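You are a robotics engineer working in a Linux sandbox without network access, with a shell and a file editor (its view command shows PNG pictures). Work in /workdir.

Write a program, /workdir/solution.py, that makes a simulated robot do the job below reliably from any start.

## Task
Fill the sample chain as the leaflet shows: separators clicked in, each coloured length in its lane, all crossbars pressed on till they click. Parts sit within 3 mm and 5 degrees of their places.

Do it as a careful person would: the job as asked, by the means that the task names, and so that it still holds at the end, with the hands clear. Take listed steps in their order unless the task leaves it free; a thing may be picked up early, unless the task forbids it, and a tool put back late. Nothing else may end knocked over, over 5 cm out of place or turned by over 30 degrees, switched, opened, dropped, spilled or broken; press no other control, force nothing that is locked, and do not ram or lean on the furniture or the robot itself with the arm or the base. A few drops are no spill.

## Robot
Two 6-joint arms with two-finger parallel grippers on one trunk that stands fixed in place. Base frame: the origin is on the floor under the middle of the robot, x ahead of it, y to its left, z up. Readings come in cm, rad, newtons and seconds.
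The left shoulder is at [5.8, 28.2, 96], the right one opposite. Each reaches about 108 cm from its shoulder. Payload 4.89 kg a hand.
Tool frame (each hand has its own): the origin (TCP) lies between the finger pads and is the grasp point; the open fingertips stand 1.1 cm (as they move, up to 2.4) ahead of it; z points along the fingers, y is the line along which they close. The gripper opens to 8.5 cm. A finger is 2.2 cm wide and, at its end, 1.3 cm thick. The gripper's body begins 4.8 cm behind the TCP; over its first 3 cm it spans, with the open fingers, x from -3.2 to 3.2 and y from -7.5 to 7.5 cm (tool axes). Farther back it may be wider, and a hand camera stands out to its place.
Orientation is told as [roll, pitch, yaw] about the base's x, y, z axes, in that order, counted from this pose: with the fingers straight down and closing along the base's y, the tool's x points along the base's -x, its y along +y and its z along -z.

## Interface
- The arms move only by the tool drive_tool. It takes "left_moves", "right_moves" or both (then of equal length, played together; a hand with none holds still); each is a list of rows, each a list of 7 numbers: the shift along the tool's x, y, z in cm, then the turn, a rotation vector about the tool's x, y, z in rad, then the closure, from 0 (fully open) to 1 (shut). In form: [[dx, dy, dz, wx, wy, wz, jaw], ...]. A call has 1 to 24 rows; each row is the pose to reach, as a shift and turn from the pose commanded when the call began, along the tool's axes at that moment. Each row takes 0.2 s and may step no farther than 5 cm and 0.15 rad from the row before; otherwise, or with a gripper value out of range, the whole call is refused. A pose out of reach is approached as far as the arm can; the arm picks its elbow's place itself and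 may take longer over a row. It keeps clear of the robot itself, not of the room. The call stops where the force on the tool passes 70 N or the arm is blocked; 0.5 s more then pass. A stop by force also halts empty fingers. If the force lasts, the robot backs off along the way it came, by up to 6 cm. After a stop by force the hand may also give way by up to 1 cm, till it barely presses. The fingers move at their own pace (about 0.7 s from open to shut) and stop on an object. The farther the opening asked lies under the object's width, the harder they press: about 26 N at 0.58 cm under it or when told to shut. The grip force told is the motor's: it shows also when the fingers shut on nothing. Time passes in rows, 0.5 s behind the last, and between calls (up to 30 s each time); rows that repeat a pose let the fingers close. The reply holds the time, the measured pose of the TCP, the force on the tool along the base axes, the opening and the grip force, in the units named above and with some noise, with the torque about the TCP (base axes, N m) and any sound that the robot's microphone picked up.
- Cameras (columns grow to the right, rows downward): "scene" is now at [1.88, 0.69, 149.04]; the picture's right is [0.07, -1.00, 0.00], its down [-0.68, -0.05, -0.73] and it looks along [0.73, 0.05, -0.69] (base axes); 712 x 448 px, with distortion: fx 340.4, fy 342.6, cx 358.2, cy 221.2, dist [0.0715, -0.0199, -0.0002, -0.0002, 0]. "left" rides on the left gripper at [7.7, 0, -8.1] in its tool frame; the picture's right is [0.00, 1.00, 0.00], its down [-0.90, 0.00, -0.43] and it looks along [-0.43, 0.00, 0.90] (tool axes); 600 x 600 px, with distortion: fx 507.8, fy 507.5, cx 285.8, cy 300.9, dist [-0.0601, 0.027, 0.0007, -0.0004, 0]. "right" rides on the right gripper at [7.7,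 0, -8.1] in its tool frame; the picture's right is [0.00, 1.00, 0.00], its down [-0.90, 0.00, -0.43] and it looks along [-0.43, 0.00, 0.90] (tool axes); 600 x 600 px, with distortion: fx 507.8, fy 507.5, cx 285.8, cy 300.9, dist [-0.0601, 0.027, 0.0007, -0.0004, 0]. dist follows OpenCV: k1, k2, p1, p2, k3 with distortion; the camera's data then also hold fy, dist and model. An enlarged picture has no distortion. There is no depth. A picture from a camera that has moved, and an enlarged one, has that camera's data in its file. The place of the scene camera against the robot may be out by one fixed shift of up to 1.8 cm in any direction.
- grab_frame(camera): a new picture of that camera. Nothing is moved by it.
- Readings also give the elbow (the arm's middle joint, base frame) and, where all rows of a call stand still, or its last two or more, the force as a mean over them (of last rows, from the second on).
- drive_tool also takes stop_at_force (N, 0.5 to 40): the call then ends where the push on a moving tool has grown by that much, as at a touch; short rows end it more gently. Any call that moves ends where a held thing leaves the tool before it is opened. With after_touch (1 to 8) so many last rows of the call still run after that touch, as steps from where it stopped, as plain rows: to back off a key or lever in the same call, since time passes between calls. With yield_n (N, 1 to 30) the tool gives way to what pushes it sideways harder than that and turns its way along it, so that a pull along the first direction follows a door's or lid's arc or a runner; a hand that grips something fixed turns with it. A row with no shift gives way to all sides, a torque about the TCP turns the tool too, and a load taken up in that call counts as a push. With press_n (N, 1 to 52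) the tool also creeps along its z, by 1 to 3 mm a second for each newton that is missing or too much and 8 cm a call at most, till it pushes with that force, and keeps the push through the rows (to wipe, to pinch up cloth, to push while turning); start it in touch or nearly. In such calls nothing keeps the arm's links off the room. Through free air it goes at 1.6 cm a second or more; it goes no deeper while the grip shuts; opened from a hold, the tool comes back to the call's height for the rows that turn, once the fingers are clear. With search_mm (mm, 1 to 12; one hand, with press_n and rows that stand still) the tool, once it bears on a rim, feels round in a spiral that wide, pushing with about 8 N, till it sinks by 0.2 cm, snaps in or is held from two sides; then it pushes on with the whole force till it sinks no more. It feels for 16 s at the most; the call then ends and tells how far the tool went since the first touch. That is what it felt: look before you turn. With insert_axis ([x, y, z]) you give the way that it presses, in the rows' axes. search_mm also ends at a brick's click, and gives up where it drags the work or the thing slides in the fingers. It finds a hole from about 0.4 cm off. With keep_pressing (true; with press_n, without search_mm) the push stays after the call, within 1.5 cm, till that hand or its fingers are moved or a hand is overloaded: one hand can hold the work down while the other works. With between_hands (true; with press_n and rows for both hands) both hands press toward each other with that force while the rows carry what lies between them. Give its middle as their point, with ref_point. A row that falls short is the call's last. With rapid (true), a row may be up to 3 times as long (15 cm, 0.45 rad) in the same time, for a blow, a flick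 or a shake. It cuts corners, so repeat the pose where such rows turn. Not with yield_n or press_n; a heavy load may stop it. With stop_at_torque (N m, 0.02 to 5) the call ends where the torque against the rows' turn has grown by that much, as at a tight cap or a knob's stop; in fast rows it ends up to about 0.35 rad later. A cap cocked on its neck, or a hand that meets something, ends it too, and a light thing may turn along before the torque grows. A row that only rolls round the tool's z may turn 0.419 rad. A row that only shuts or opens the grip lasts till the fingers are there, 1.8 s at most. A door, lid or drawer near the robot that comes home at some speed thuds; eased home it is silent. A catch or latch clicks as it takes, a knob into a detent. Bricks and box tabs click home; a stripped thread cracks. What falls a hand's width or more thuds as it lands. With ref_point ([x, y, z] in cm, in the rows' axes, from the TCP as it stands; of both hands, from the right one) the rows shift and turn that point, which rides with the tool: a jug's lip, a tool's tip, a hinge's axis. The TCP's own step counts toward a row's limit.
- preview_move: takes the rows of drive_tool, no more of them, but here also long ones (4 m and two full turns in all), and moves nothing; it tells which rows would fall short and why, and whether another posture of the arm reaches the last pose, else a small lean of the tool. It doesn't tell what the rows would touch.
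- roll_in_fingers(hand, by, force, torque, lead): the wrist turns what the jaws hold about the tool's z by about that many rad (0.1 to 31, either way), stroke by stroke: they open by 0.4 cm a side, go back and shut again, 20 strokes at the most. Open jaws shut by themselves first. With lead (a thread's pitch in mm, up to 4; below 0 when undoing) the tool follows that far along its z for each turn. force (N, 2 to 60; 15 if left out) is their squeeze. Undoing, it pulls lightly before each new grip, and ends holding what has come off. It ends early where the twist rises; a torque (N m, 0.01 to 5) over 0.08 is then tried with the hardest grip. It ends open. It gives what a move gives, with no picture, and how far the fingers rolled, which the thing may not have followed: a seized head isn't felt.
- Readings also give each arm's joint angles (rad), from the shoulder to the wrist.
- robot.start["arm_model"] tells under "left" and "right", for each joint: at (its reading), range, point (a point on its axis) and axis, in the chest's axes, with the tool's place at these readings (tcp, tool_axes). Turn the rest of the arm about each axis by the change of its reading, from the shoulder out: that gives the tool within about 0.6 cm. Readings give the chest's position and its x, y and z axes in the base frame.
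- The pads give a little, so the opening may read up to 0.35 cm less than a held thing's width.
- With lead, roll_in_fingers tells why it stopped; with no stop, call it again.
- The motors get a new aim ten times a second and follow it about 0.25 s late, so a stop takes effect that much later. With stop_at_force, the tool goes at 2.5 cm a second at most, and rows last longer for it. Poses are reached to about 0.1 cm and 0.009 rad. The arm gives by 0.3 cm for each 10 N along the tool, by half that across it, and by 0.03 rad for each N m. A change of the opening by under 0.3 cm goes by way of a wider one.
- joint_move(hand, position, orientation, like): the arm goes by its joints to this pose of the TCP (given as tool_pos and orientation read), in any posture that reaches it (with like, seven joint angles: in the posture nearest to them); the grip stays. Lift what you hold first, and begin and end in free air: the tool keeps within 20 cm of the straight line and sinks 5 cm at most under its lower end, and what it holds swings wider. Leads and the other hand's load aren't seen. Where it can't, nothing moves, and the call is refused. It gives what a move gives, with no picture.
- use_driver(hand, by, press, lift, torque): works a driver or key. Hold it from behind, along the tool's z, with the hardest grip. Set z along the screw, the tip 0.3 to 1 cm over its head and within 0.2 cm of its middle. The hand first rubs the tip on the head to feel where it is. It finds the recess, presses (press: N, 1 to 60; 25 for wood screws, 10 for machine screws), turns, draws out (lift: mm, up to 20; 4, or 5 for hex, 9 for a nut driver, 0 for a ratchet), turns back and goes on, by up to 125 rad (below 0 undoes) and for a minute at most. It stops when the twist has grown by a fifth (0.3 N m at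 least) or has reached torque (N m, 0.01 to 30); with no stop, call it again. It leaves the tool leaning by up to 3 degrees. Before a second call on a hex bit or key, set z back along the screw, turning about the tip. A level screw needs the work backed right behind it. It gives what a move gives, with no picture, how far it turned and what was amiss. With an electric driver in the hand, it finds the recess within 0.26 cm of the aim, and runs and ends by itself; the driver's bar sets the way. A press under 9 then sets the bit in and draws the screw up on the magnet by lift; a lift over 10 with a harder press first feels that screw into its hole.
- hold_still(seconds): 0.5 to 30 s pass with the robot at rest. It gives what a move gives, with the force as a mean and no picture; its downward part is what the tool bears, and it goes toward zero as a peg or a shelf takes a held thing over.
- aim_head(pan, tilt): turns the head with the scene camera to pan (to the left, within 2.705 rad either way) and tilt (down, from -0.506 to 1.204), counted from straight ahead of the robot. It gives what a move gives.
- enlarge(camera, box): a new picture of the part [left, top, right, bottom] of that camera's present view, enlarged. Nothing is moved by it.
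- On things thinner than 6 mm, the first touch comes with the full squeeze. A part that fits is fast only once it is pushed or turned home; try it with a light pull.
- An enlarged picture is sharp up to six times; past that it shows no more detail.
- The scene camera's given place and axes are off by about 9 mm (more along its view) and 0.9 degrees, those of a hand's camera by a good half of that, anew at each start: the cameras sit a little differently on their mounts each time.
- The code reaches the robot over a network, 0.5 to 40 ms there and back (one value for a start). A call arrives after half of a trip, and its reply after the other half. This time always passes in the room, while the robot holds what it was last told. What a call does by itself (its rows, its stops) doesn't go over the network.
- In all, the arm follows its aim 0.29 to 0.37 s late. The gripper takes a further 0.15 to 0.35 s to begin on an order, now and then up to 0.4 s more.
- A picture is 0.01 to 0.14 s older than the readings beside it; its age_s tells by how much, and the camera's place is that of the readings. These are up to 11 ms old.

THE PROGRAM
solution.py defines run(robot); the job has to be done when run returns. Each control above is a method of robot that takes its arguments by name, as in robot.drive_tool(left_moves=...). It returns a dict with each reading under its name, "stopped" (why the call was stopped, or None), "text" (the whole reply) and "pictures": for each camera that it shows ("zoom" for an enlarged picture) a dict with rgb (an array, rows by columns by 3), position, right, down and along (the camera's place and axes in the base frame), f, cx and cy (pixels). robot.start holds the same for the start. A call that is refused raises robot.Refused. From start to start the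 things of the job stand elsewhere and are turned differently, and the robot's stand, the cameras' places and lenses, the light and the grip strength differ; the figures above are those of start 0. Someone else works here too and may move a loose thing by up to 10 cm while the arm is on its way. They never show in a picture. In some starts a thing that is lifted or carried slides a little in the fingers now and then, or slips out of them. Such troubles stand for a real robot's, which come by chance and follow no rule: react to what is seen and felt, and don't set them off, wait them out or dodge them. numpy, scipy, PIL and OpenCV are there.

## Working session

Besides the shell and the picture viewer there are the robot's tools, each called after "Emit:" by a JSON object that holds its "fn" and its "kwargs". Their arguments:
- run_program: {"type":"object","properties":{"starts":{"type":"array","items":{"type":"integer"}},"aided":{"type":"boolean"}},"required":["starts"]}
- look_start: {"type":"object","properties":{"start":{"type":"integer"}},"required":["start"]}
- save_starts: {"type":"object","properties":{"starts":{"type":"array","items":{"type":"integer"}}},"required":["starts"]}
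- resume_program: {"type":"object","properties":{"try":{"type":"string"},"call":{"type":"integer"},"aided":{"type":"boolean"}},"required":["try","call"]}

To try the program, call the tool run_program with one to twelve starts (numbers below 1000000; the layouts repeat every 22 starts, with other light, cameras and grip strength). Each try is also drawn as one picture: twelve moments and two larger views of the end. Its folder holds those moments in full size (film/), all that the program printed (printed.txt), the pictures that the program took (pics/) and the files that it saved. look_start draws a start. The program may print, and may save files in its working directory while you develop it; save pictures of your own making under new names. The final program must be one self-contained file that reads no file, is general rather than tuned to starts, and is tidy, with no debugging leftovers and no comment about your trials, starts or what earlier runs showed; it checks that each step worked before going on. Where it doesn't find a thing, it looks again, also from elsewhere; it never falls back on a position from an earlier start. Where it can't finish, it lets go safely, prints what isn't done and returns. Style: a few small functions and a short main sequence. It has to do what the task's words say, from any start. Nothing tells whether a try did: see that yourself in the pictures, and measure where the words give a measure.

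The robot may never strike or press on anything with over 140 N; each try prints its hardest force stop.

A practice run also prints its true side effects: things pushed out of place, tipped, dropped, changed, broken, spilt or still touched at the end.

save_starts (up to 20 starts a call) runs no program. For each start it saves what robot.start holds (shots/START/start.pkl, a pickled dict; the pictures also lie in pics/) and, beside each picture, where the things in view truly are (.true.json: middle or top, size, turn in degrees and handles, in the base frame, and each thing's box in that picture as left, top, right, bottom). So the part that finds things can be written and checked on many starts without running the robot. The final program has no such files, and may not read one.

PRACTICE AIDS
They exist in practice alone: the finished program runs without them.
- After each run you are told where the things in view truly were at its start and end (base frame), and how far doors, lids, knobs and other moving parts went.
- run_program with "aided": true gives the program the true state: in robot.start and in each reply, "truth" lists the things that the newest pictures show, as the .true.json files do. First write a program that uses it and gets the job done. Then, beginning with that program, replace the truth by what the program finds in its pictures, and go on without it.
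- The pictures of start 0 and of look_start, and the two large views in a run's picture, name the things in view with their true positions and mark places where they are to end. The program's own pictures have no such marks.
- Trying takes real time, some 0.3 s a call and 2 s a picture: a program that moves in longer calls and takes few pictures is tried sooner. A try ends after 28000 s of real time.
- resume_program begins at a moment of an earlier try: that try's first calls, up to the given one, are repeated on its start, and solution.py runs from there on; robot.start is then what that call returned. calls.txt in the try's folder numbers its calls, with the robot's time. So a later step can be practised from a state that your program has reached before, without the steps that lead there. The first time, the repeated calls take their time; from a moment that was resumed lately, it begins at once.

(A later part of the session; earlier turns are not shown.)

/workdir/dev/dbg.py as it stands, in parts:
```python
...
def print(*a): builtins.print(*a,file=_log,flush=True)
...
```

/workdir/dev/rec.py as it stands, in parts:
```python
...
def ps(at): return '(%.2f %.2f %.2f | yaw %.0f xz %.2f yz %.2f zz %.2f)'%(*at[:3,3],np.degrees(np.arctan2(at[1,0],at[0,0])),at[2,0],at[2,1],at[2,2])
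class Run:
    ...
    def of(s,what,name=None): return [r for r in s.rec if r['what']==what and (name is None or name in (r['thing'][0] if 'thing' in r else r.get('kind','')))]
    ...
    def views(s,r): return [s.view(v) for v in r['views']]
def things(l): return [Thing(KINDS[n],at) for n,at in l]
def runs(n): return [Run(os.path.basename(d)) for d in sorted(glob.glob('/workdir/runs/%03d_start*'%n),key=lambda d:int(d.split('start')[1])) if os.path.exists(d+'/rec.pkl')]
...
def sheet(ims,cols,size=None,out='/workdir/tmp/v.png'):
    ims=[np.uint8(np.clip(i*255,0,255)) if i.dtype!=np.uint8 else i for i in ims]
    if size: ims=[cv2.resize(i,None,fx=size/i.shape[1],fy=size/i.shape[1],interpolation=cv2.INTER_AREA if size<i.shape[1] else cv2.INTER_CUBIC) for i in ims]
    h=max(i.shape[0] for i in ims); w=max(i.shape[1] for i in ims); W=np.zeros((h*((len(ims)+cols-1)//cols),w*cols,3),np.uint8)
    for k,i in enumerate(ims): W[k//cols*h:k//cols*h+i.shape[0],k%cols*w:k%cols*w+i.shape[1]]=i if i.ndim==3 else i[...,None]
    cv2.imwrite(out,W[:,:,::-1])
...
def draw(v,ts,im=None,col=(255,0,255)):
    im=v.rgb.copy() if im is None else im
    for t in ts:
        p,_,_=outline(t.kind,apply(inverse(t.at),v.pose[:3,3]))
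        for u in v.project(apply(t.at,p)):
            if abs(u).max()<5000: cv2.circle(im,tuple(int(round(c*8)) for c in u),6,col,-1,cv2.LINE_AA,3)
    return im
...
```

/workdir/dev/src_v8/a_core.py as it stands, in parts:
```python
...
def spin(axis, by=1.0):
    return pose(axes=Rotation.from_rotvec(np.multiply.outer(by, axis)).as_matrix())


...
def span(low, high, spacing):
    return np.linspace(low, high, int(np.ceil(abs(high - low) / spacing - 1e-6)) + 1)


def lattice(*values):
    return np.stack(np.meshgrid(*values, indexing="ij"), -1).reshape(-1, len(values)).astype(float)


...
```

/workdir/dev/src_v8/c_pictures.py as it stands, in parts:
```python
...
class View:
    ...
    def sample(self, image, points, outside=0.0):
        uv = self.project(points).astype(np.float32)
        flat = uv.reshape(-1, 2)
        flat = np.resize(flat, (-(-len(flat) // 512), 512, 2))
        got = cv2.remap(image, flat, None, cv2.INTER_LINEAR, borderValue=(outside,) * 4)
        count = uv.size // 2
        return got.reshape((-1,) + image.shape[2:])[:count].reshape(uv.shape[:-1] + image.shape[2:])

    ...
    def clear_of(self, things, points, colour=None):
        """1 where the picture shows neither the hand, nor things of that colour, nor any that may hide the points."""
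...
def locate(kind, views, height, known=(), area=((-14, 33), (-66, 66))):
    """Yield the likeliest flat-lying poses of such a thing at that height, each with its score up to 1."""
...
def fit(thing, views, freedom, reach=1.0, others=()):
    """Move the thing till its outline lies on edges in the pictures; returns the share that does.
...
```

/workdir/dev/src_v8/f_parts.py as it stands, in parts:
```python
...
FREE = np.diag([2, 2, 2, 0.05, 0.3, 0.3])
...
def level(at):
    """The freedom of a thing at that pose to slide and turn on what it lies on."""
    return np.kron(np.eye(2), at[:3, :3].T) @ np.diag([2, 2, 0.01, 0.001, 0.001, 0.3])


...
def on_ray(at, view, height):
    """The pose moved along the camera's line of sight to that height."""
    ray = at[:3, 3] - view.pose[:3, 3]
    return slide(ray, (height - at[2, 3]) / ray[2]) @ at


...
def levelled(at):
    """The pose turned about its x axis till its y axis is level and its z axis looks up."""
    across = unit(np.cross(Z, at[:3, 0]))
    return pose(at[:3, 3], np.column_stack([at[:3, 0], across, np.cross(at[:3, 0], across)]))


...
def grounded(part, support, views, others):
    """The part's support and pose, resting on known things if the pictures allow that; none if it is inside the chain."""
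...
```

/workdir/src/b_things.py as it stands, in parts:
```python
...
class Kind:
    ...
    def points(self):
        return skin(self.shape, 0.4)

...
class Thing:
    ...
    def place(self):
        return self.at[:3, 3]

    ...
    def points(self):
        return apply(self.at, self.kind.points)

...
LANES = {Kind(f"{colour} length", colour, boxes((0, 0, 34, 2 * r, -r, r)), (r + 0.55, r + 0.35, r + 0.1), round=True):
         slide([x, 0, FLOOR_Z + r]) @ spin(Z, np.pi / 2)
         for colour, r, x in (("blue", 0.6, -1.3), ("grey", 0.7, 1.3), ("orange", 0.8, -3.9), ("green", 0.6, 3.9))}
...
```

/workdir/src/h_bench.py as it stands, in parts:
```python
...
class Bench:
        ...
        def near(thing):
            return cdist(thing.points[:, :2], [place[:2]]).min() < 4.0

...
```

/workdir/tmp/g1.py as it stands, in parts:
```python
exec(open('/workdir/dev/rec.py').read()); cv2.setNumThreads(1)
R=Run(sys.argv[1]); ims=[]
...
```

View /workdir/tmp/v.png

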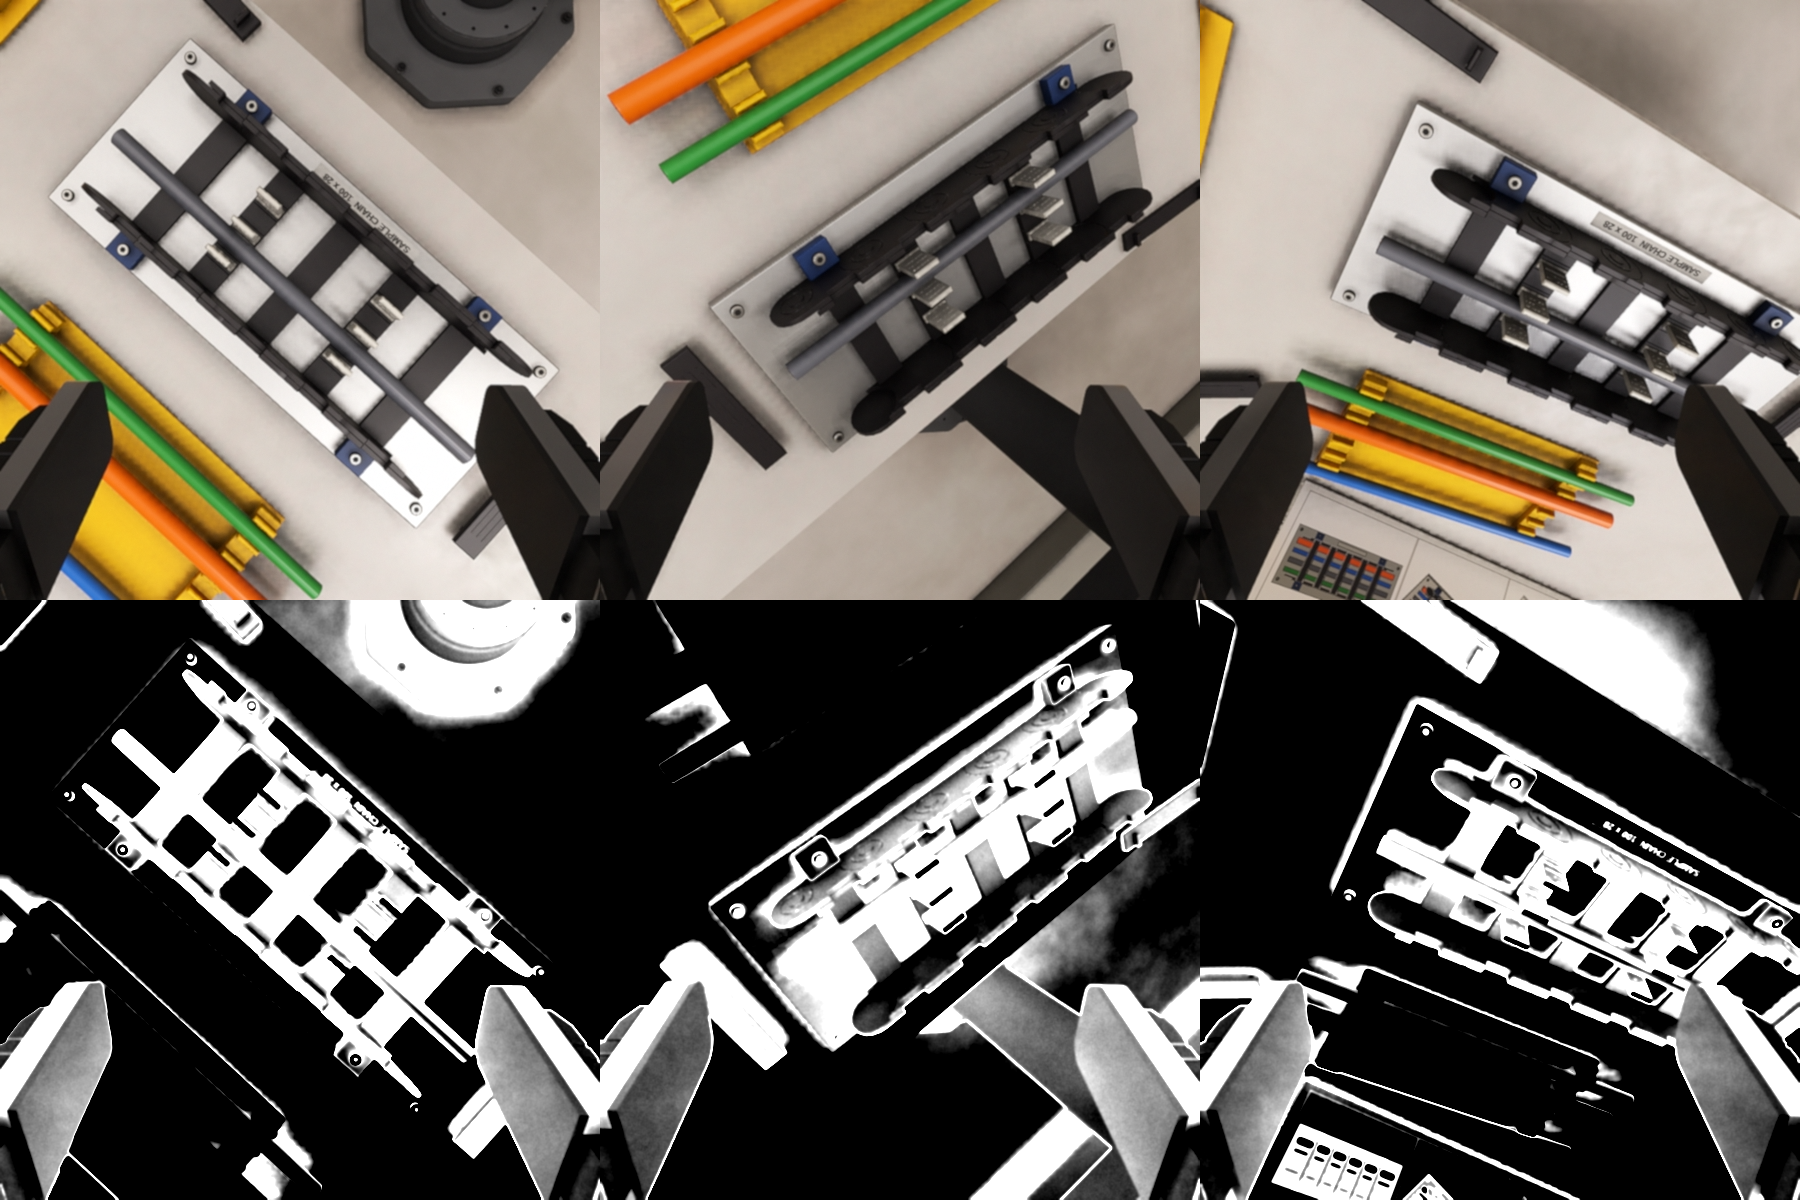

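```bash
cd /workdir && grep -h "measure . grey" runs/02[2345]_start*/log.txt | wc -l; for d in runs/02[235]_start*; do echo $(basename $d) $(grep "measure . grey" $d/log.txt | sed -E 's/.*sup ([0-9.]+) \(([-0-9.]+) ([-0-9.]+) ([-0-9.]+).*/\1@\2,\4/' | head -14); done; cat > tmp/g2.py <<'E'
exec(open('/workdir/dev/rec.py').read()); cv2.setNumThreads(1)
for n in (22,23,25):
  for R in runs(n):
    for r in R.of('measure','grey'):
        at=r['result'][1]
        if r['result'][0]>.5 and abs(at[0,3]-1.3)<.5 and abs(at[2,3]-2.3)<.2:
            out=[]
            for v in R.views(r):
                def col(P):
                    c=v.sample(v.colours,P); c=c[c.min(1)>0]; return '%.2f/%.2f'%(np.median(c[:,2]/c[:,0]),np.median(c.max(1)))
                out.append('len '+col(lattice([at[0,3]],span(-15,15,.5),[2.4]))+' plate '+col(lattice([-1.3,-.8],[-14,-8.4,-2.8,2.8,8.4,14,16,-16],[1.]))+' bar '+col(lattice([-1.3,-.8],[0,11.2,-11.2,.5,11,-11],[1.6])))
            print(R.name[9:],' | '.join(out)); break
E
python3 tmp/g2.py
```

```text
254
022_start20 0.91@21.04,2.14 0.89@1.28,2.33
022_start21 0.00@32.86,0.60 0.64@21.70,2.12 0.92@1.47,2.27 0.92@1.22,2.29
022_start44 0.91@20.16,2.34 0.87@1.27,2.41
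022_start46 0.82@18.98,2.13 0.94@1.39,2.32 0.74@1.41,2.32
022_start47 0.84@21.60,2.15 0.97@1.36,2.35
022_start48 0.93@27.32,0.68 0.93@26.55,0.68 0.94@26.82,0.68 0.95@25.68,0.68 0.94@26.50,0.68 0.94@26.12,0.68 0.95@25.88,0.68 0.95@24.78,0.68 0.95@24.90,0.68 0.91@24.34,0.68 0.90@18.04,2.32 0.64@1.23,2.28
022_start49 0.90@21.61,2.19 0.94@1.48,2.33 0.96@1.19,2.33 0.95@1.25,2.36
022_start50 0.67@20.52,2.13 0.96@1.25,2.31
022_start51 0.85@22.94,2.21 0.88@1.08,2.36 0.89@1.34,2.33
022_start53 0.79@20.70,2.12 0.00@1.11,1.22 0.91@1.11,2.33 0.97@1.33,2.37
022_start54 0.89@20.97,2.23 0.97@1.35,2.40
023_start45 0.93@20.59,2.00 0.94@1.41,2.22
023_start52 0.89@20.33,2.25 0.89@1.16,2.42
023_start55 0.88@19.48,2.19 0.92@1.19,2.38
023_start56 0.80@19.18,2.14 0.96@1.29,2.32
023_start57 0.91@21.02,2.39
023_start58 0.93@19.22,2.20 0.96@1.51,2.34 0.95@1.24,2.37
023_start59 0.94@28.14,0.68 0.68@1.35,2.28
023_start60 0.88@22.44,2.25 0.81@1.31,2.42
023_start61 0.89@22.16,2.26
023_start62 0.93@20.81,2.20 0.84@1.49,2.35 0.87@1.21,2.36
023_start63 0.18@36.35,5.42 0.88@20.51,2.14 0.66@1.45,2.28
025_start88 0.93@20.20,2.26 0.95@1.14,2.39 0.69@1.15,2.25
025_start89 0.87@20.55,2.15 0.90@1.33,2.30 0.70@1.32,2.28
025_start90 0.93@18.98,2.18 0.91@1.37,2.28 0.78@1.35,2.27
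025_start91 0.91@21.52,2.34
025_start92 0.95@27.28,0.68 0.96@27.29,0.68 0.94@27.18,0.68 0.95@26.55,0.68 0.71@1.22,2.28 0.00@1.29,0.92 0.00@1.29,1.02 0.49@1.35,4.40 0.64@1.37,4.60 0.95@1.32,2.32 0.00@1.32,1.34 0.00@1.26,0.97 0.00@1.33,1.02 0.10@-4.19,1.61
025_start93 0.90@21.64,1.99 0.96@1.15,2.28 0.97@1.14,2.27 0.98@1.50,2.26 0.96@1.12,2.28 0.91@1.12,2.22 0.94@1.35,2.26
025_start94 0.75@20.53,2.15 0.92@1.40,2.30 0.89@1.27,2.31 0.70@1.30,2.28
025_start95 0.93@22.92,2.26 0.80@1.49,2.34 0.00@1.21,1.37 0.00@1.19,1.41 0.37@1.29,2.28 0.00@-14.15,-0.11 0.00@-14.11,-0.13 0.32@38.33,5.61 0.23@-4.42,5.97 0.00@1.16,1.45 0.00@1.23,1.43 0.60@1.21,2.28 0.00@1.21,1.32 0.00@-6.35,-0.20
025_start96 0.87@20.35,2.14 0.58@9.74,2.08 0.57@10.68,2.17 0.69@10.04,1.64 0.54@10.07,2.14 0.68@10.18,1.65 0.58@1.23,2.28 0.70@1.26,2.31
025_start97 0.90@20.65,2.32 0.00@1.50,1.14 0.10@-1.09,2.87 0.83@1.53,2.32 0.00@1.51,1.08 0.65@1.54,2.28 0.00@1.27,1.43 0.82@1.30,2.36 0.00@1.30,1.10 0.00@29.38,1.73 0.09@30.28,3.45 0.49@1.50,4.14 0.64@1.44,4.37 0.95@1.26,2.40
025_start98 0.90@20.97,2.19 0.92@20.96,2.19 0.56@8.62,0.68 0.74@10.34,0.68 0.93@21.02,0.68 0.87@1.20,2.33 0.88@1.20,2.31 0.86@1.25,2.30 0.84@1.24,2.29
20 len 1.14/0.64 plate 1.04/1.11 bar 1.06/0.32 | len 1.15/0.57 plate 1.03/0.91 bar 1.02/0.23 | len 1.10/0.57 plate 1.05/1.18 bar 1.09/0.44
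21 len 1.13/0.66 plate 1.06/1.35 bar 1.08/0.44 | len 1.14/0.58 plate 1.06/1.01 bar 1.07/0.27 | len 1.16/0.52 plate 1.05/0.86 bar 1.04/0.19
44 len 1.13/0.62 plate 1.04/1.12 bar 1.05/0.34 | len 1.16/0.47 plate 1.03/0.90 bar 1.02/0.24 | len 1.10/0.51 plate 1.05/1.17 bar 1.11/0.43
46 len 1.13/0.61 plate 1.04/1.18 bar 1.05/0.37 | len 1.13/0.60 plate 1.03/0.75 bar 1.02/0.20 | len 1.11/0.56 plate 1.05/1.13 bar 1.08/0.37
47 len 1.11/0.64 plate 1.14/1.27 bar 1.01/0.37 | len 1.11/0.57 plate 1.05/0.81 bar 0.97/0.20 | len 1.07/0.58 plate 1.14/1.30 bar 1.03/0.35
48 len 1.08/0.64 plate 3.04/0.87 bar 4.72/0.86 | len 1.08/0.44 plate 0.97/0.35 bar 4.54/0.21 | len 1.03/0.56 plate 1.36/0.55 bar 4.14/0.71
49 len 1.10/0.64 plate 1.09/1.15 bar 0.98/0.32 | len 1.10/0.58 plate 1.03/0.89 bar 0.95/0.22 | len 1.05/0.56 plate 1.12/1.25 bar 1.03/0.43
50 len 1.13/0.61 plate 1.13/1.37 bar 1.06/0.41 | len 1.14/0.65 plate 1.10/1.09 bar 1.04/0.27 | len 1.14/0.64 plate 1.12/1.17 bar 1.06/0.32
51 len 1.11/0.58 plate 1.11/1.33 bar 1.03/0.41 | len 1.11/0.47 plate 1.07/0.89 bar 1.01/0.25 | len 1.09/0.60 plate 1.05/0.98 bar 0.98/0.23
53 len 1.15/0.63 plate 1.02/1.27 bar 1.10/0.39 | len 1.16/0.58 plate 1.05/0.88 bar 1.09/0.24 | len 1.13/0.62 plate 1.03/1.08 bar 1.13/0.36
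54 len 1.14/0.60 plate 1.04/1.17 bar 1.06/0.37 | len 1.14/0.59 plate 1.04/0.90 bar 1.04/0.23 | len 1.10/0.58 plate 1.06/1.14 bar 1.10/0.39
45 len 1.16/0.62 plate 1.00/1.15 bar 1.12/0.40 | len 1.16/0.56 plate 1.06/0.93 bar 1.10/0.24 | len 1.15/0.63 plate 1.04/1.04 bar 1.08/0.27
52 len 1.11/0.67 plate 1.06/1.06 bar 0.99/0.31 | len 1.11/0.53 plate 1.00/0.66 bar 0.97/0.19 | len 1.09/0.57 plate 1.08/1.19 bar 1.06/0.50
55 len 1.13/0.62 plate 1.05/1.04 bar 1.03/0.28 | len 1.14/0.57 plate 1.02/0.77 bar 1.00/0.19 | len 1.06/0.53 plate 1.08/1.19 bar 1.09/0.43
56 len 1.14/0.66 plate 1.07/1.29 bar 1.05/0.42 | len 1.14/0.70 plate 1.08/1.08 bar 1.04/0.28 | len 1.13/0.64 plate 1.06/1.07 bar 1.04/0.27
58 len 1.10/0.63 plate 1.12/1.20 bar 1.01/0.36 | len 1.09/0.47 plate 1.08/0.97 bar 1.00/0.26 | len 1.07/0.60 plate 1.08/1.05 bar 1.00/0.28
59 len 1.10/0.62 plate 2.51/0.82 bar 3.38/0.77 | len 1.10/0.40 plate 1.02/0.31 bar 4.23/0.23 | len 1.09/0.60 plate 1.20/0.51 bar 3.86/0.67
60 len 1.15/0.61 plate 1.03/1.05 bar 1.07/0.29 | len 1.15/0.59 plate 1.03/0.58 bar 1.05/0.16 | len 1.13/0.51 plate 1.03/1.22 bar 1.12/0.46
62 len 1.12/0.61 plate 1.13/1.30 bar 1.03/0.39 | len 1.12/0.46 plate 1.04/0.71 bar 0.99/0.17 | len 1.10/0.56 plate 1.08/1.11 bar 1.00/0.24
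63 len 1.11/0.61 plate 1.08/1.24 bar 1.05/0.38 | len 1.12/0.59 plate 1.04/0.71 bar 1.01/0.20 | len 1.13/0.55 plate 1.04/0.90 bar 1.02/0.22
88 len 1.08/0.64 plate 1.11/1.17 bar 0.96/0.36 | len 1.08/0.56 plate 1.03/0.89 bar 0.93/0.24 | len 1.04/0.53 plate 1.11/1.19 bar 1.01/0.39
89 len 1.13/0.63 plate 1.05/1.06 bar 1.03/0.29 | len 1.13/0.59 plate 1.01/0.77 bar 1.01/0.20 | len 1.09/0.57 plate 1.06/1.17 bar 1.09/0.43
90 len 1.09/0.62 plate 1.07/1.12 bar 0.99/0.33 | len 1.10/0.54 plate 1.02/0.82 bar 0.98/0.22 | len 1.05/0.63 plate 1.08/1.10 bar 1.03/0.37
92 len 1.13/0.64 plate 2.59/0.85 bar 2.86/0.68 | len 1.15/0.38 plate 1.04/0.34 bar 1.17/0.18 | len 1.13/0.54 plate 2.78/0.60 bar 4.35/0.75
93 len 1.12/0.61 plate 1.11/1.34 bar 1.04/0.38 | len 1.12/0.63 plate 1.10/1.09 bar 1.04/0.27 | len 1.12/0.71 plate 1.10/1.12 bar 1.05/0.29
94 len 1.12/0.70 plate 1.18/1.34 bar 1.06/0.54 | len 1.14/0.56 plate 1.17/1.24 bar 1.04/0.39 | len 1.15/0.57 plate 1.03/0.70 bar 1.01/0.17
95 len 1.11/0.62 plate 1.06/1.12 bar 1.01/0.32 | len 1.11/0.56 plate 1.00/0.63 bar 0.97/0.18 | len 1.08/0.55 plate 1.08/1.21 bar 1.05/0.45
96 len 1.10/0.57 plate 1.92/0.95 bar 3.36/0.73 | len 1.09/0.52 plate 0.96/0.33 bar 4.47/0.33 | len 1.06/0.55 plate 1.93/0.55 bar 3.26/0.76
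97 len 1.08/0.62 plate 1.04/1.00 bar 0.94/0.29 | len 1.07/0.60 plate 1.08/1.07 bar 0.95/0.34 | len 1.05/0.78 plate 1.03/1.02 bar 0.90/0.42
98 len 1.11/0.68 plate 2.38/0.79 bar 3.75/0.79 | len 1.14/0.43 plate 1.31/0.48 bar 3.97/0.40 | len 1.10/0.57 plate 1.17/0.45 bar 3.90/0.63
```

```bash
cd /workdir && cat > tmp/g3.py <<'E'
exec(open('/workdir/dev/rec.py').read()); cv2.setNumThreads(1)
R=Run(sys.argv[1]); ims=[]
for r in R.of('measure'):
    if r['n'] in map(int,sys.argv[2:]):
        V=R.views(r); th=things([r['thing']])[0]; O=things(r['others']); kind=th.kind; near=th.at
        print(r['n'],th.kind.name,ps(th.at),'->',r['result'][0],ps(r['result'][1]))
        _, flat = next(locate(kind, V[:1], near[2, 3], O, [(c - 7, c + 7) for c in th.place[:2]]), (0, near)); print('flat',_,ps(flat))
        for g in [near]+[on_ray(flat, V[0], z) @ spin(Y, p) for z in (0.8, 2.2, 3.8, 5.6) for p in (0, -.1, .1)]:
            t=Thing(kind,g); s=fit(t,V,FREE,1.0,O); gs,ga=grounded(Thing(kind,levelled(t.at)),s,V,O)
            print('  %.2f'%s,ps(t.at),' -> %.2f'%gs,ps(ga))
        t=Thing(kind,LANES[kind]); s=fit(t,V,level(t.at),.4,O); print('lane',s,ps(t.at))
        ims+=[draw(v,[t],draw(v,[Thing(kind,r['result'][1])]),(0,255,0)) for v in V]
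        ims+=[v.clear_of(O, t.points * [1, 1, 0] + Z * t.points[:, 2].max()) for v in V]
sheet(ims,3,600)
E
python3 tmp/g3.py 025_start95 307
```

```text
307 grey length (1.30 0.04 2.39 | yaw 90 xz 0.00 yz 0.00 zz 1.00) -> 0.0 (1.21 0.00 1.37 | yaw 90 xz -0.06 yz 0.00 zz 1.00)
flat 0.689677894115448 (1.20 -0.36 2.39 | yaw 89 xz 0.00 yz 0.00 zz 1.00)
  0.61 (1.22 0.03 2.42 | yaw 90 xz 0.00 yz -0.00 zz 1.00)  -> 0.59 (1.22 0.00 2.28 | yaw 90 xz -0.00 yz 0.00 zz 1.00)
  0.71 (1.21 0.00 1.37 | yaw 90 xz -0.06 yz 0.00 zz 1.00)  -> 0.00 (1.21 0.00 1.37 | yaw 90 xz -0.06 yz 0.00 zz 1.00)
  0.48 (1.18 -2.18 0.61 | yaw 89 xz 0.15 yz -0.00 zz 0.99)  -> 0.48 (1.21 -1.95 2.28 | yaw 90 xz -0.00 yz 0.00 zz 1.00)
  0.55 (1.21 0.01 1.40 | yaw 90 xz -0.06 yz 0.00 zz 1.00)  -> 0.59 (1.22 0.00 2.28 | yaw 90 xz -0.00 yz 0.00 zz 1.00)
  0.61 (1.22 0.03 2.42 | yaw 90 xz 0.00 yz -0.00 zz 1.00)  -> 0.59 (1.22 0.00 2.28 | yaw 90 xz -0.00 yz 0.00 zz 1.00)
  0.60 (1.22 0.03 2.42 | yaw 90 xz 0.00 yz -0.00 zz 1.00)  -> 0.59 (1.22 0.00 2.28 | yaw 90 xz -0.00 yz 0.00 zz 1.00)
  0.54 (1.21 0.00 1.33 | yaw 90 xz -0.06 yz 0.00 zz 1.00)  -> 0.59 (1.22 0.00 2.28 | yaw 90 xz -0.00 yz 0.00 zz 1.00)
  0.60 (1.22 0.03 2.42 | yaw 90 xz 0.00 yz -0.00 zz 1.00)  -> 0.58 (1.22 0.00 2.28 | yaw 90 xz -0.00 yz 0.00 zz 1.00)
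  0.47 (1.22 -0.07 3.89 | yaw 90 xz 0.10 yz -0.00 zz 0.99)  -> 0.59 (1.22 0.00 2.28 | yaw 90 xz -0.00 yz 0.00 zz 1.00)
  0.36 (1.22 -1.88 4.16 | yaw 90 xz -0.13 yz 0.00 zz 0.99)  -> 0.48 (1.21 -1.95 2.28 | yaw 90 xz -0.00 yz -0.00 zz 1.00)
  0.35 (1.27 -1.84 5.12 | yaw 90 xz -0.05 yz 0.00 zz 1.00)  -> 0.48 (1.21 -1.95 2.28 | yaw 90 xz -0.00 yz -0.00 zz 1.00)
  0.46 (1.20 -0.26 5.54 | yaw 90 xz 0.20 yz -0.00 zz 0.98)  -> 0.58 (1.22 0.00 2.28 | yaw 90 xz -0.00 yz 0.00 zz 1.00)
  0.36 (1.27 -1.84 5.13 | yaw 90 xz -0.05 yz 0.00 zz 1.00)  -> 0.48 (1.21 -1.95 2.28 | yaw 90 xz -0.00 yz -0.00 zz 1.00)
lane 0.5909858851182542 (1.22 0.01 2.30 | yaw 90 xz -0.00 yz -0.00 zz 1.00)
```

View /workdir/tmp/v.png

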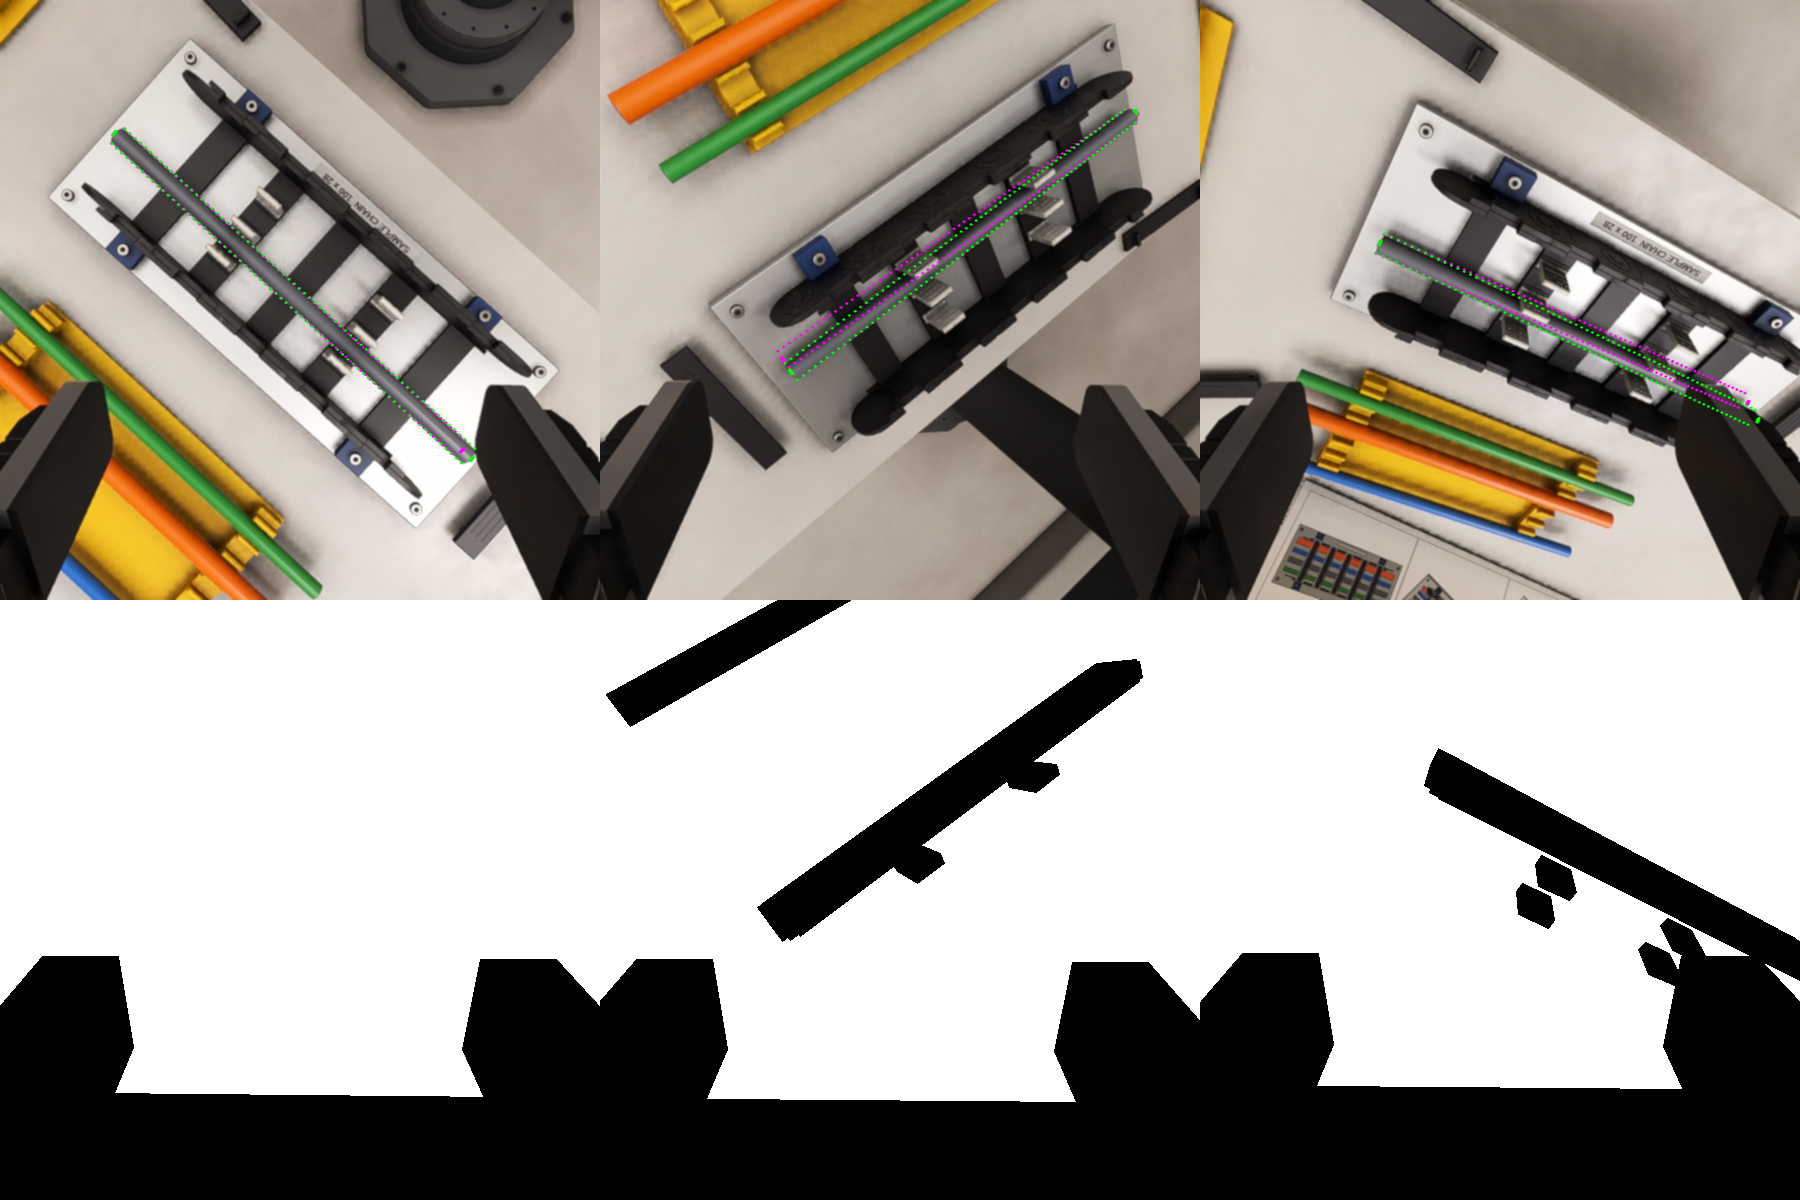

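```bash
cd /workdir && python3 tmp/lg.py 025_start88 100 330 | cut -c1-330 | head -24; echo =====; python3 tmp/lg.py 025_start90 100 330 | cut -c1-330 | head -30
```

```text
=====

#104 Mr tray sup 0.69 (6.83 -32.23 0.40 | yaw 176 xz 0.00 yz -0.00 zz 1.00) err [0.04 0.01 0.] t 0 
#111 Mr crossbar sup 0.81 (15.08 -42.53 -0.01 | yaw 45 xz -0.00 yz -0.00 zz -1.00) err [0.09 0. 0.04] t 180 
#118 Mr crossbar sup 0.87 (28.73 -28.84 1.27 | yaw 20 xz -0.00 yz 0.00 zz 1.00) err [0.05 0.07 0.02] t 0 
#125 Mr crossbar sup 0.84 (-9.92 -20.30 1.11 | yaw 86 xz -0.00 yz -0.92 zz 0.39) err [0.1 0.01 -0.04] t 66 
#133 Mr crossbar sup 0.84 (2.58 -34.27 2.40 | yaw 80 xz -0.00 yz -0.00 zz 1.00) err [0.08 0.07 0.05] t 0 
#140 Mr crossbar sup 0.80 (15.08 -27.64 2.14 | yaw 71 xz -0.18 yz 0.00 zz 0.98) err [0.05 0.08 0.] t 10 fit 1.00 [-0.05 -0.08 -0.02] 
#155 PICK left orange length cost 0.85 open 3.0 toolz [0. -0. -1.]  -> (15.00 38.00 0.80 | 180 zz 1.00) bite 0.90  tooly [1. 0.05 -0.] #161 grip w 1.56 f 33 tool [-1.21 -5.05 4.75]  
Trying again: the orange length slipped out. 
#176 Ml orange length sup 0.94 (-1.28 -5.07 2.38 | yaw 93 xz 0.00 yz -0.00 zz 1.00) err [-0.01 -0.1 -0.02] t 0 fit 1.00 [-0.02 -0.1 -0.02] 
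#178 PICK left orange length cost 0.85 open 3.0 toolz [-0. 0. -1.]  -> (15.00 38.00 0.80 | 180 zz 1.00) bite 0.90  tooly [1. 0.05 0.] #184 grip w 1.55 f 32 tool [-1.3 -5.07 4.73]  
Trying again: the orange length slipped out. 
#198 Ml orange length sup 0.97 (-2.16 -5.10 2.38 | yaw 93 xz 0.00 yz -0.00 zz 1.00) err [-0.09 -0.04 -0.02] t 45 fit 1.00 [-0.08 -0.04 -0.02] 
#200 PICK left orange length cost 1.24 open 2.5 toolz [-0. 0. -1.]  -> (15.00 38.00 0.80 | 180 zz 1.00) bite 0.90  tooly [1. 0.05 0.] #206 grip w 1.51 f 32 tool [-2.18 -5.09 4.8]  
Trying again: the orange length slipped out. 
#221 Ml orange length sup 0.98 (-2.59 -5.12 2.38 | yaw 93 xz 0.00 yz -0.00 zz 1.00) err [-0.02 -0.05 -0.02] t 68 fit 1.00 [0.01 -0.05 -0.02] 
#223 PICK left orange length cost 1.93 open 2.1 toolz [-0. 0. -1.]  -> (15.00 38.00 0.80 | 180 zz 1.00) bite 0.90  tooly [1. 0.05 0.] 
Trying again: something is in the hand's way. 
#244 Mr orange length sup 0.99 (-2.55 -5.13 2.38 | yaw 93 xz 0.00 yz -0.00 zz 1.00) err [0.09 0.01 -0.02] t 68 fit 0.99 [-0.03 -0.07 -0.02] 
#248 PICK left orange length cost 2.07 open 2.1 toolz [-0.2 -0.01 -0.98]  -> (15.00 38.00 0.80 | 180 zz 1.00) bite 1.35  tooly [0.98 0.05 -0.2] #254 grip w 1.60 f 33 tool [-2.07 -8.63 4.18]  #255 put_down fit 0.71 [0.01 -0.02 0.] 
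#262 PICK left sep cost 0.01 open 3.6 toolz [-0. 0. -1.]  -> (2.60 -5.60 4.30 | 0 zz 1.00) bite 1.60  tooly [-0.07 1. 0.] #268 grip w 1.98 f 33 tool [-2.6 24.4 4.69]  #275 press SNAP fit 0.66 [-0.01 -0.04 0.] 
#279 PICK left sep cost 0.01 open 3.6 toolz [-0. 0. -1.]  -> (0.00 -5.60 4.30 | 0 zz 1.00) bite 1.60  tooly [-0.07 1. 0.] #285 grip w 2.02 f 33 tool [1.91 24.68 4.8]  #292 press SNAP fit 0.67 [-0.02 -0.12 0.] 
#296 PICK left sep cost 0.01 open 3.6 toolz [-0. 0. -1.]  -> (-2.60 -5.60 4.30 | 0 zz 1.00) bite 1.60  tooly [-0.07 1. 0.] #302 grip w 2.00 f 33 tool [6.39 25.02 4.79]  #309 press SNAP MOVED (belief) stand (1.72 27.50 0.60 | yaw 4 xz -0.00 yz 0.00 zz 1.00) -> (-2.82 30.77 0.60 | yaw -7 xz -0.00 yz 0.00 zz 1.00) fit 0.00 [0.19 2.
Trying again: the sep has been moved. 
#328 Ml stand sup 0.77 (1.73 27.51 0.60 | yaw 4 xz -0.00 yz 0.00 zz 1.00) err [-0.04 -0.02 -0.] t 0 fit 0.70 [-0.01 0. -0.] 
#330 PICK left sep cost 0.00 open 3.6 toolz [-0. 0. -1.]  -> (2.60 5.60 4.30 | 0 zz 1.00) bite 1.60  tooly [-0.07 1. 0.] Traceback (most recent call last):
  File "/workdir/tmp/lg.py", line 15, in <module>
    if float(re.search(r'sup ([\d.]+)',l)[1])<.3: l='#%d M-'%n
             ~~~~~~~~~~~~~~~~~~~~~~~~~~~~^^^
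TypeError: 'NoneType' object is not subscriptable
```

```bash
cd /workdir && python3 tmp/lg.py 025_start91 100 1000 | grep -v "Mr sep\|Ml sep" | sed -E 's/PICK (l|r)[a-z]* sep cost 0.00 open 3.7.*tooly/FISH \1/' | cut -c1-200 | grep -v "^Trying\|^$"; grep "measure . sep" runs/025_start91/log.txt | tail -3
```

```text
#106 Mr crossbar sup 0.91 (-8.51 -42.27 -0.01 | yaw 117 xz 0.00 yz 0.00 zz -1.00) err [0.06 0.06 0.04] t 180 
#114 Mr crossbar sup 0.79 (-4.33 -19.85 1.41 | yaw 169 xz -0.00 yz -0.35 zz 0.94) err [0.04 0.1 -0.] t 19 
#121 Mr crossbar sup 0.86 (2.73 -40.92 1.82 | yaw 65 xz 0.10 yz 0.18 zz 0.98) err [0.12 0.08 -0.02] t 7 
#129 Mr crossbar sup 0.90 (27.33 -15.41 1.27 | yaw 93 xz 0.00 yz -0.00 zz 1.00) err [0.08 0.02 0.02] t 0 
#136 Mr crossbar sup 0.70 (10.18 -25.84 2.06 | yaw 64 xz -0.16 yz -0.09 zz 0.98) err [0.1 0.02 0.02] t 11 fit 0.66 [0.02 -0.04 0.] 
#151 PICK left sep cost 0.01 open 3.6 toolz [-0. 0. -1.]  -> (2.60 -5.60 4.30 | 180 zz 1.00) bite 1.60  tooly [0.17 0.99 0.] #157 grip w 2.02 f 30 tool [0.92 28.55 4.72]  
#178 PICK left sep cost 0.01 open 3.6 toolz [-0. 0.01 -1.]  -> (2.60 -5.60 4.30 | 0 zz 1.00) bite 1.60  tooly [0.13 0.99 0.01] #183 grip w 2.00 f 30 tool [1.2 23.41 4.02]  
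#210 PICK left sep cost 0.01 open 3.6 toolz [-0. 0. -1.]  -> (2.60 -5.60 4.30 | 180 zz 1.00) bite 1.60  tooly [0.16 0.99 0.] #216 grip w 1.98 f 30 tool [-3.58 29.36 4.67]  #223 press SNAP fit 0.69 [0.
#227 PICK left sep cost 0.01 open 3.6 toolz [-0. 0. -1.]  -> (0.00 -5.60 4.30 | 180 zz 1.00) bite 1.60  tooly [0.17 0.99 0.] #233 grip w 2.03 f 30 tool [-8.02 30.03 4.82]  #240 press SNAP fit 0.73 [0.
#244 PICK left sep cost 0.01 open 3.6 toolz [-0. 0. -1.]  -> (-2.60 -5.60 4.30 | 180 zz 1.00) bite 1.60  tooly [0.16 0.99 0.] #250 grip w 2.01 f 30 tool [1.8 34.13 4.61]  
#271 DRAG left sep at (-1.05 -2.87 3.81 | yaw 90 xz 0.00 yz -0.20 zz -0.98) by [1.42 0.24 0.] 
#284 DRAG left sep at (-2.57 -2.86 4.27 | yaw 180 xz -0.34 yz 0.00 zz -0.94) by [1.4 0.08 0.] 
#297 DRAG left sep at (-2.94 -2.86 4.07 | yaw 180 xz 0.00 yz 0.00 zz -1.00) by [0.96 0.02 -0.] 
#310 DRAG left sep at (0.09 -2.85 3.81 | yaw 90 xz 0.00 yz -0.20 zz -0.98) by [0.58 0.18 -0.] 
#326 DRAG right sep at (-1.11 -2.84 4.04 | yaw -90 xz 0.00 yz 0.00 zz -1.00) by [0.33 0.07 0.] 
#342 FISH r [-0.99 0.01 0.1] #350 r  at [-1.26 -2.81 3.87] load None F [-0.1 -0.1 1.8] w 2.68 None  2 (right hand): the held thing left the #350 grip gently w 2.68 f 1 tool [-1.26 -2.81 3.87]  
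#369 DRAG left sep at (0.10 -2.83 3.82 | yaw 90 xz 0.00 yz -0.20 zz -0.98) by [0.28 0.06 0.] 
#385 DRAG left sep at (0.15 -2.82 3.81 | yaw 90 xz 0.00 yz -0.20 zz -0.98) by [0.22 0.04 0.] 
#406 FISH r [-1. 0. 0.1] #414 r  at [-1.12 -2.93 3.89] load None F [0.4 0.1 2.1] w 2.66 None  2 (right hand): the held thing left the t #414 grip gently w 2.66 f 1 tool [-1.12 -2.93 3.89]  
#436 FISH r [-0.99 0.01 0.1] #443 r  at [-1.33 -2.82 4.01] load None F [-0.4 -0.4 0.7] w 2.76 None  2 (right hand): the held thing left the #443 grip gently w 2.76 f 0 tool [-1.33 -2.82 4.01]  
#469 DRAG left sep at (-2.69 -2.74 4.06 | yaw 180 xz 0.00 yz 0.00 zz -1.00) by [1.01 -0.06 0.] 
#486 FISH r [-1. -0. 0.1] #494 r  at [-1.24 -2.83 3.91] load None F [0.2 -0.3 2.2] w 2.7 None  2 (right hand): the held thing left the t #494 grip gently w 2.70 f 2 tool [-1.24 -2.83 3.91]  
#513 DRAG left sep at (-2.37 -2.81 4.04 | yaw 180 xz 0.00 yz 0.00 zz -1.00) by [0.39 0.01 0.] 
#531 FISH r [-1. 0. 0.1] #539 r  at [-1.13 -2.75 3.95] load None F [-1. -0.3 2.8] w 2.62 None  2 (right hand): the held thing left the  #539 grip gently w 2.62 f 3 tool [-1.13 -2.75 3.95]  
#561 FISH r [-0.99 0. 0.1] #569 grip gently w 2.69 f 1 tool [-1.36 -2.82 3.87]  
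#588 DRAG left sep at (-0.05 -2.78 3.80 | yaw 90 xz 0.00 yz -0.20 zz -0.98) by [0.42 -0.01 0.] 
#604 DRAG left sep at (-2.53 -2.67 4.04 | yaw 180 xz 0.00 yz 0.00 zz -1.00) by [0.55 -0.14 0.] 
#625 FISH r [-0.99 -0.01 0.1] #632 grip gently w 3.15 f 6 tool [-1.32 -2.81 3.72]  
#652 DRAG left sep at (0.07 -2.95 3.80 | yaw 90 xz 0.00 yz -0.20 zz -0.98) by [0.3 0.1 0.] 
#668 DRAG left sep at (0.08 -2.93 3.80 | yaw 90 xz 0.00 yz -0.20 zz -0.98) by [0.29 0.07 0.] 
#689 FISH r [-0.99 -0.01 0.1] #696 grip gently w 3.08 f 6 tool [-1.18 -2.87 3.71]  
#716 DRAG left sep at (0.14 -3.06 3.79 | yaw 90 xz 0.00 yz -0.20 zz -0.98) by [0.23 0.25 -0.] 
#734 FISH r [-0.99 0. 0.1] #742 grip gently w 2.68 f 4 tool [-1.25 -2.76 3.87]  
#761 DRAG left sep at (-1.78 -3.81 4.11 | yaw 150 xz 0.00 yz 0.00 zz -1.00) by [0.39 0.11 0.] 
#777 FISH r [-0.99 0.01 0.1] #785 grip gently w 2.67 f 3 tool [-1.09 -2.69 3.82]  
#807 FISH r [-0.99 0.01 0.1] #815 grip gently w 2.61 f 4 tool [-1.24 -2.81 3.9]  
#834 DRAG left sep at (-2.38 -2.86 4.04 | yaw 180 xz 0.00 yz 0.00 zz -1.00) by [0.4 0.06 0.] 
#852 FISH r [-1. 0. 0.1] #860 grip gently w 2.63 f 4 tool [-1.19 -2.8 3.89]  
#879 DRAG left sep at (-2.35 -2.77 4.04 | yaw 180 xz 0.00 yz 0.00 zz -1.00) by [0.37 -0.03 0.] 
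#895 FISH r [-1. -0. 0.1] #901 r  at [-1.27 -2.69 3.82] load None F [0.5 1.1 1.6] w 2.88 None  2 (right hand): the held thing left the t #902 grip gently w 2.64 f 2 tool [-1.26 -2.72 3.93]  
Stopped: the work gets no further. 
Not in place: sep, sep, sep, sep, blue length, grey length, orange length, green length, crossbar, crossbar, crossbar, crossbar, crossbar. END #927 real 2467 cpu 473 rss 299 
 #879 measure l separator sup 1.54 (-0.16 -2.77 1.21 | yaw 171 xz -1.00 yz 0.01 zz -0.06) moved 1.76 11.1s T:err [-0.07 -0.01 -0.  ] yaw -90.0 tilt 94
 #892 measure l separator sup 1.36 (0.11 -2.84 1.21 | yaw -158 xz -1.00 yz -0.03 zz -0.07) moved 0.14 9.4s T:err [-0.1   0.02  0.03] yaw -90.0 tilt 94
 #921 measure l separator sup 1.47 (-0.12 -2.86 1.20 | yaw -169 xz -1.00 yz -0.01 zz -0.07) moved 1.95 9.1s T:err [-0.03 -0.    0.02] yaw -90.0 tilt 94
```

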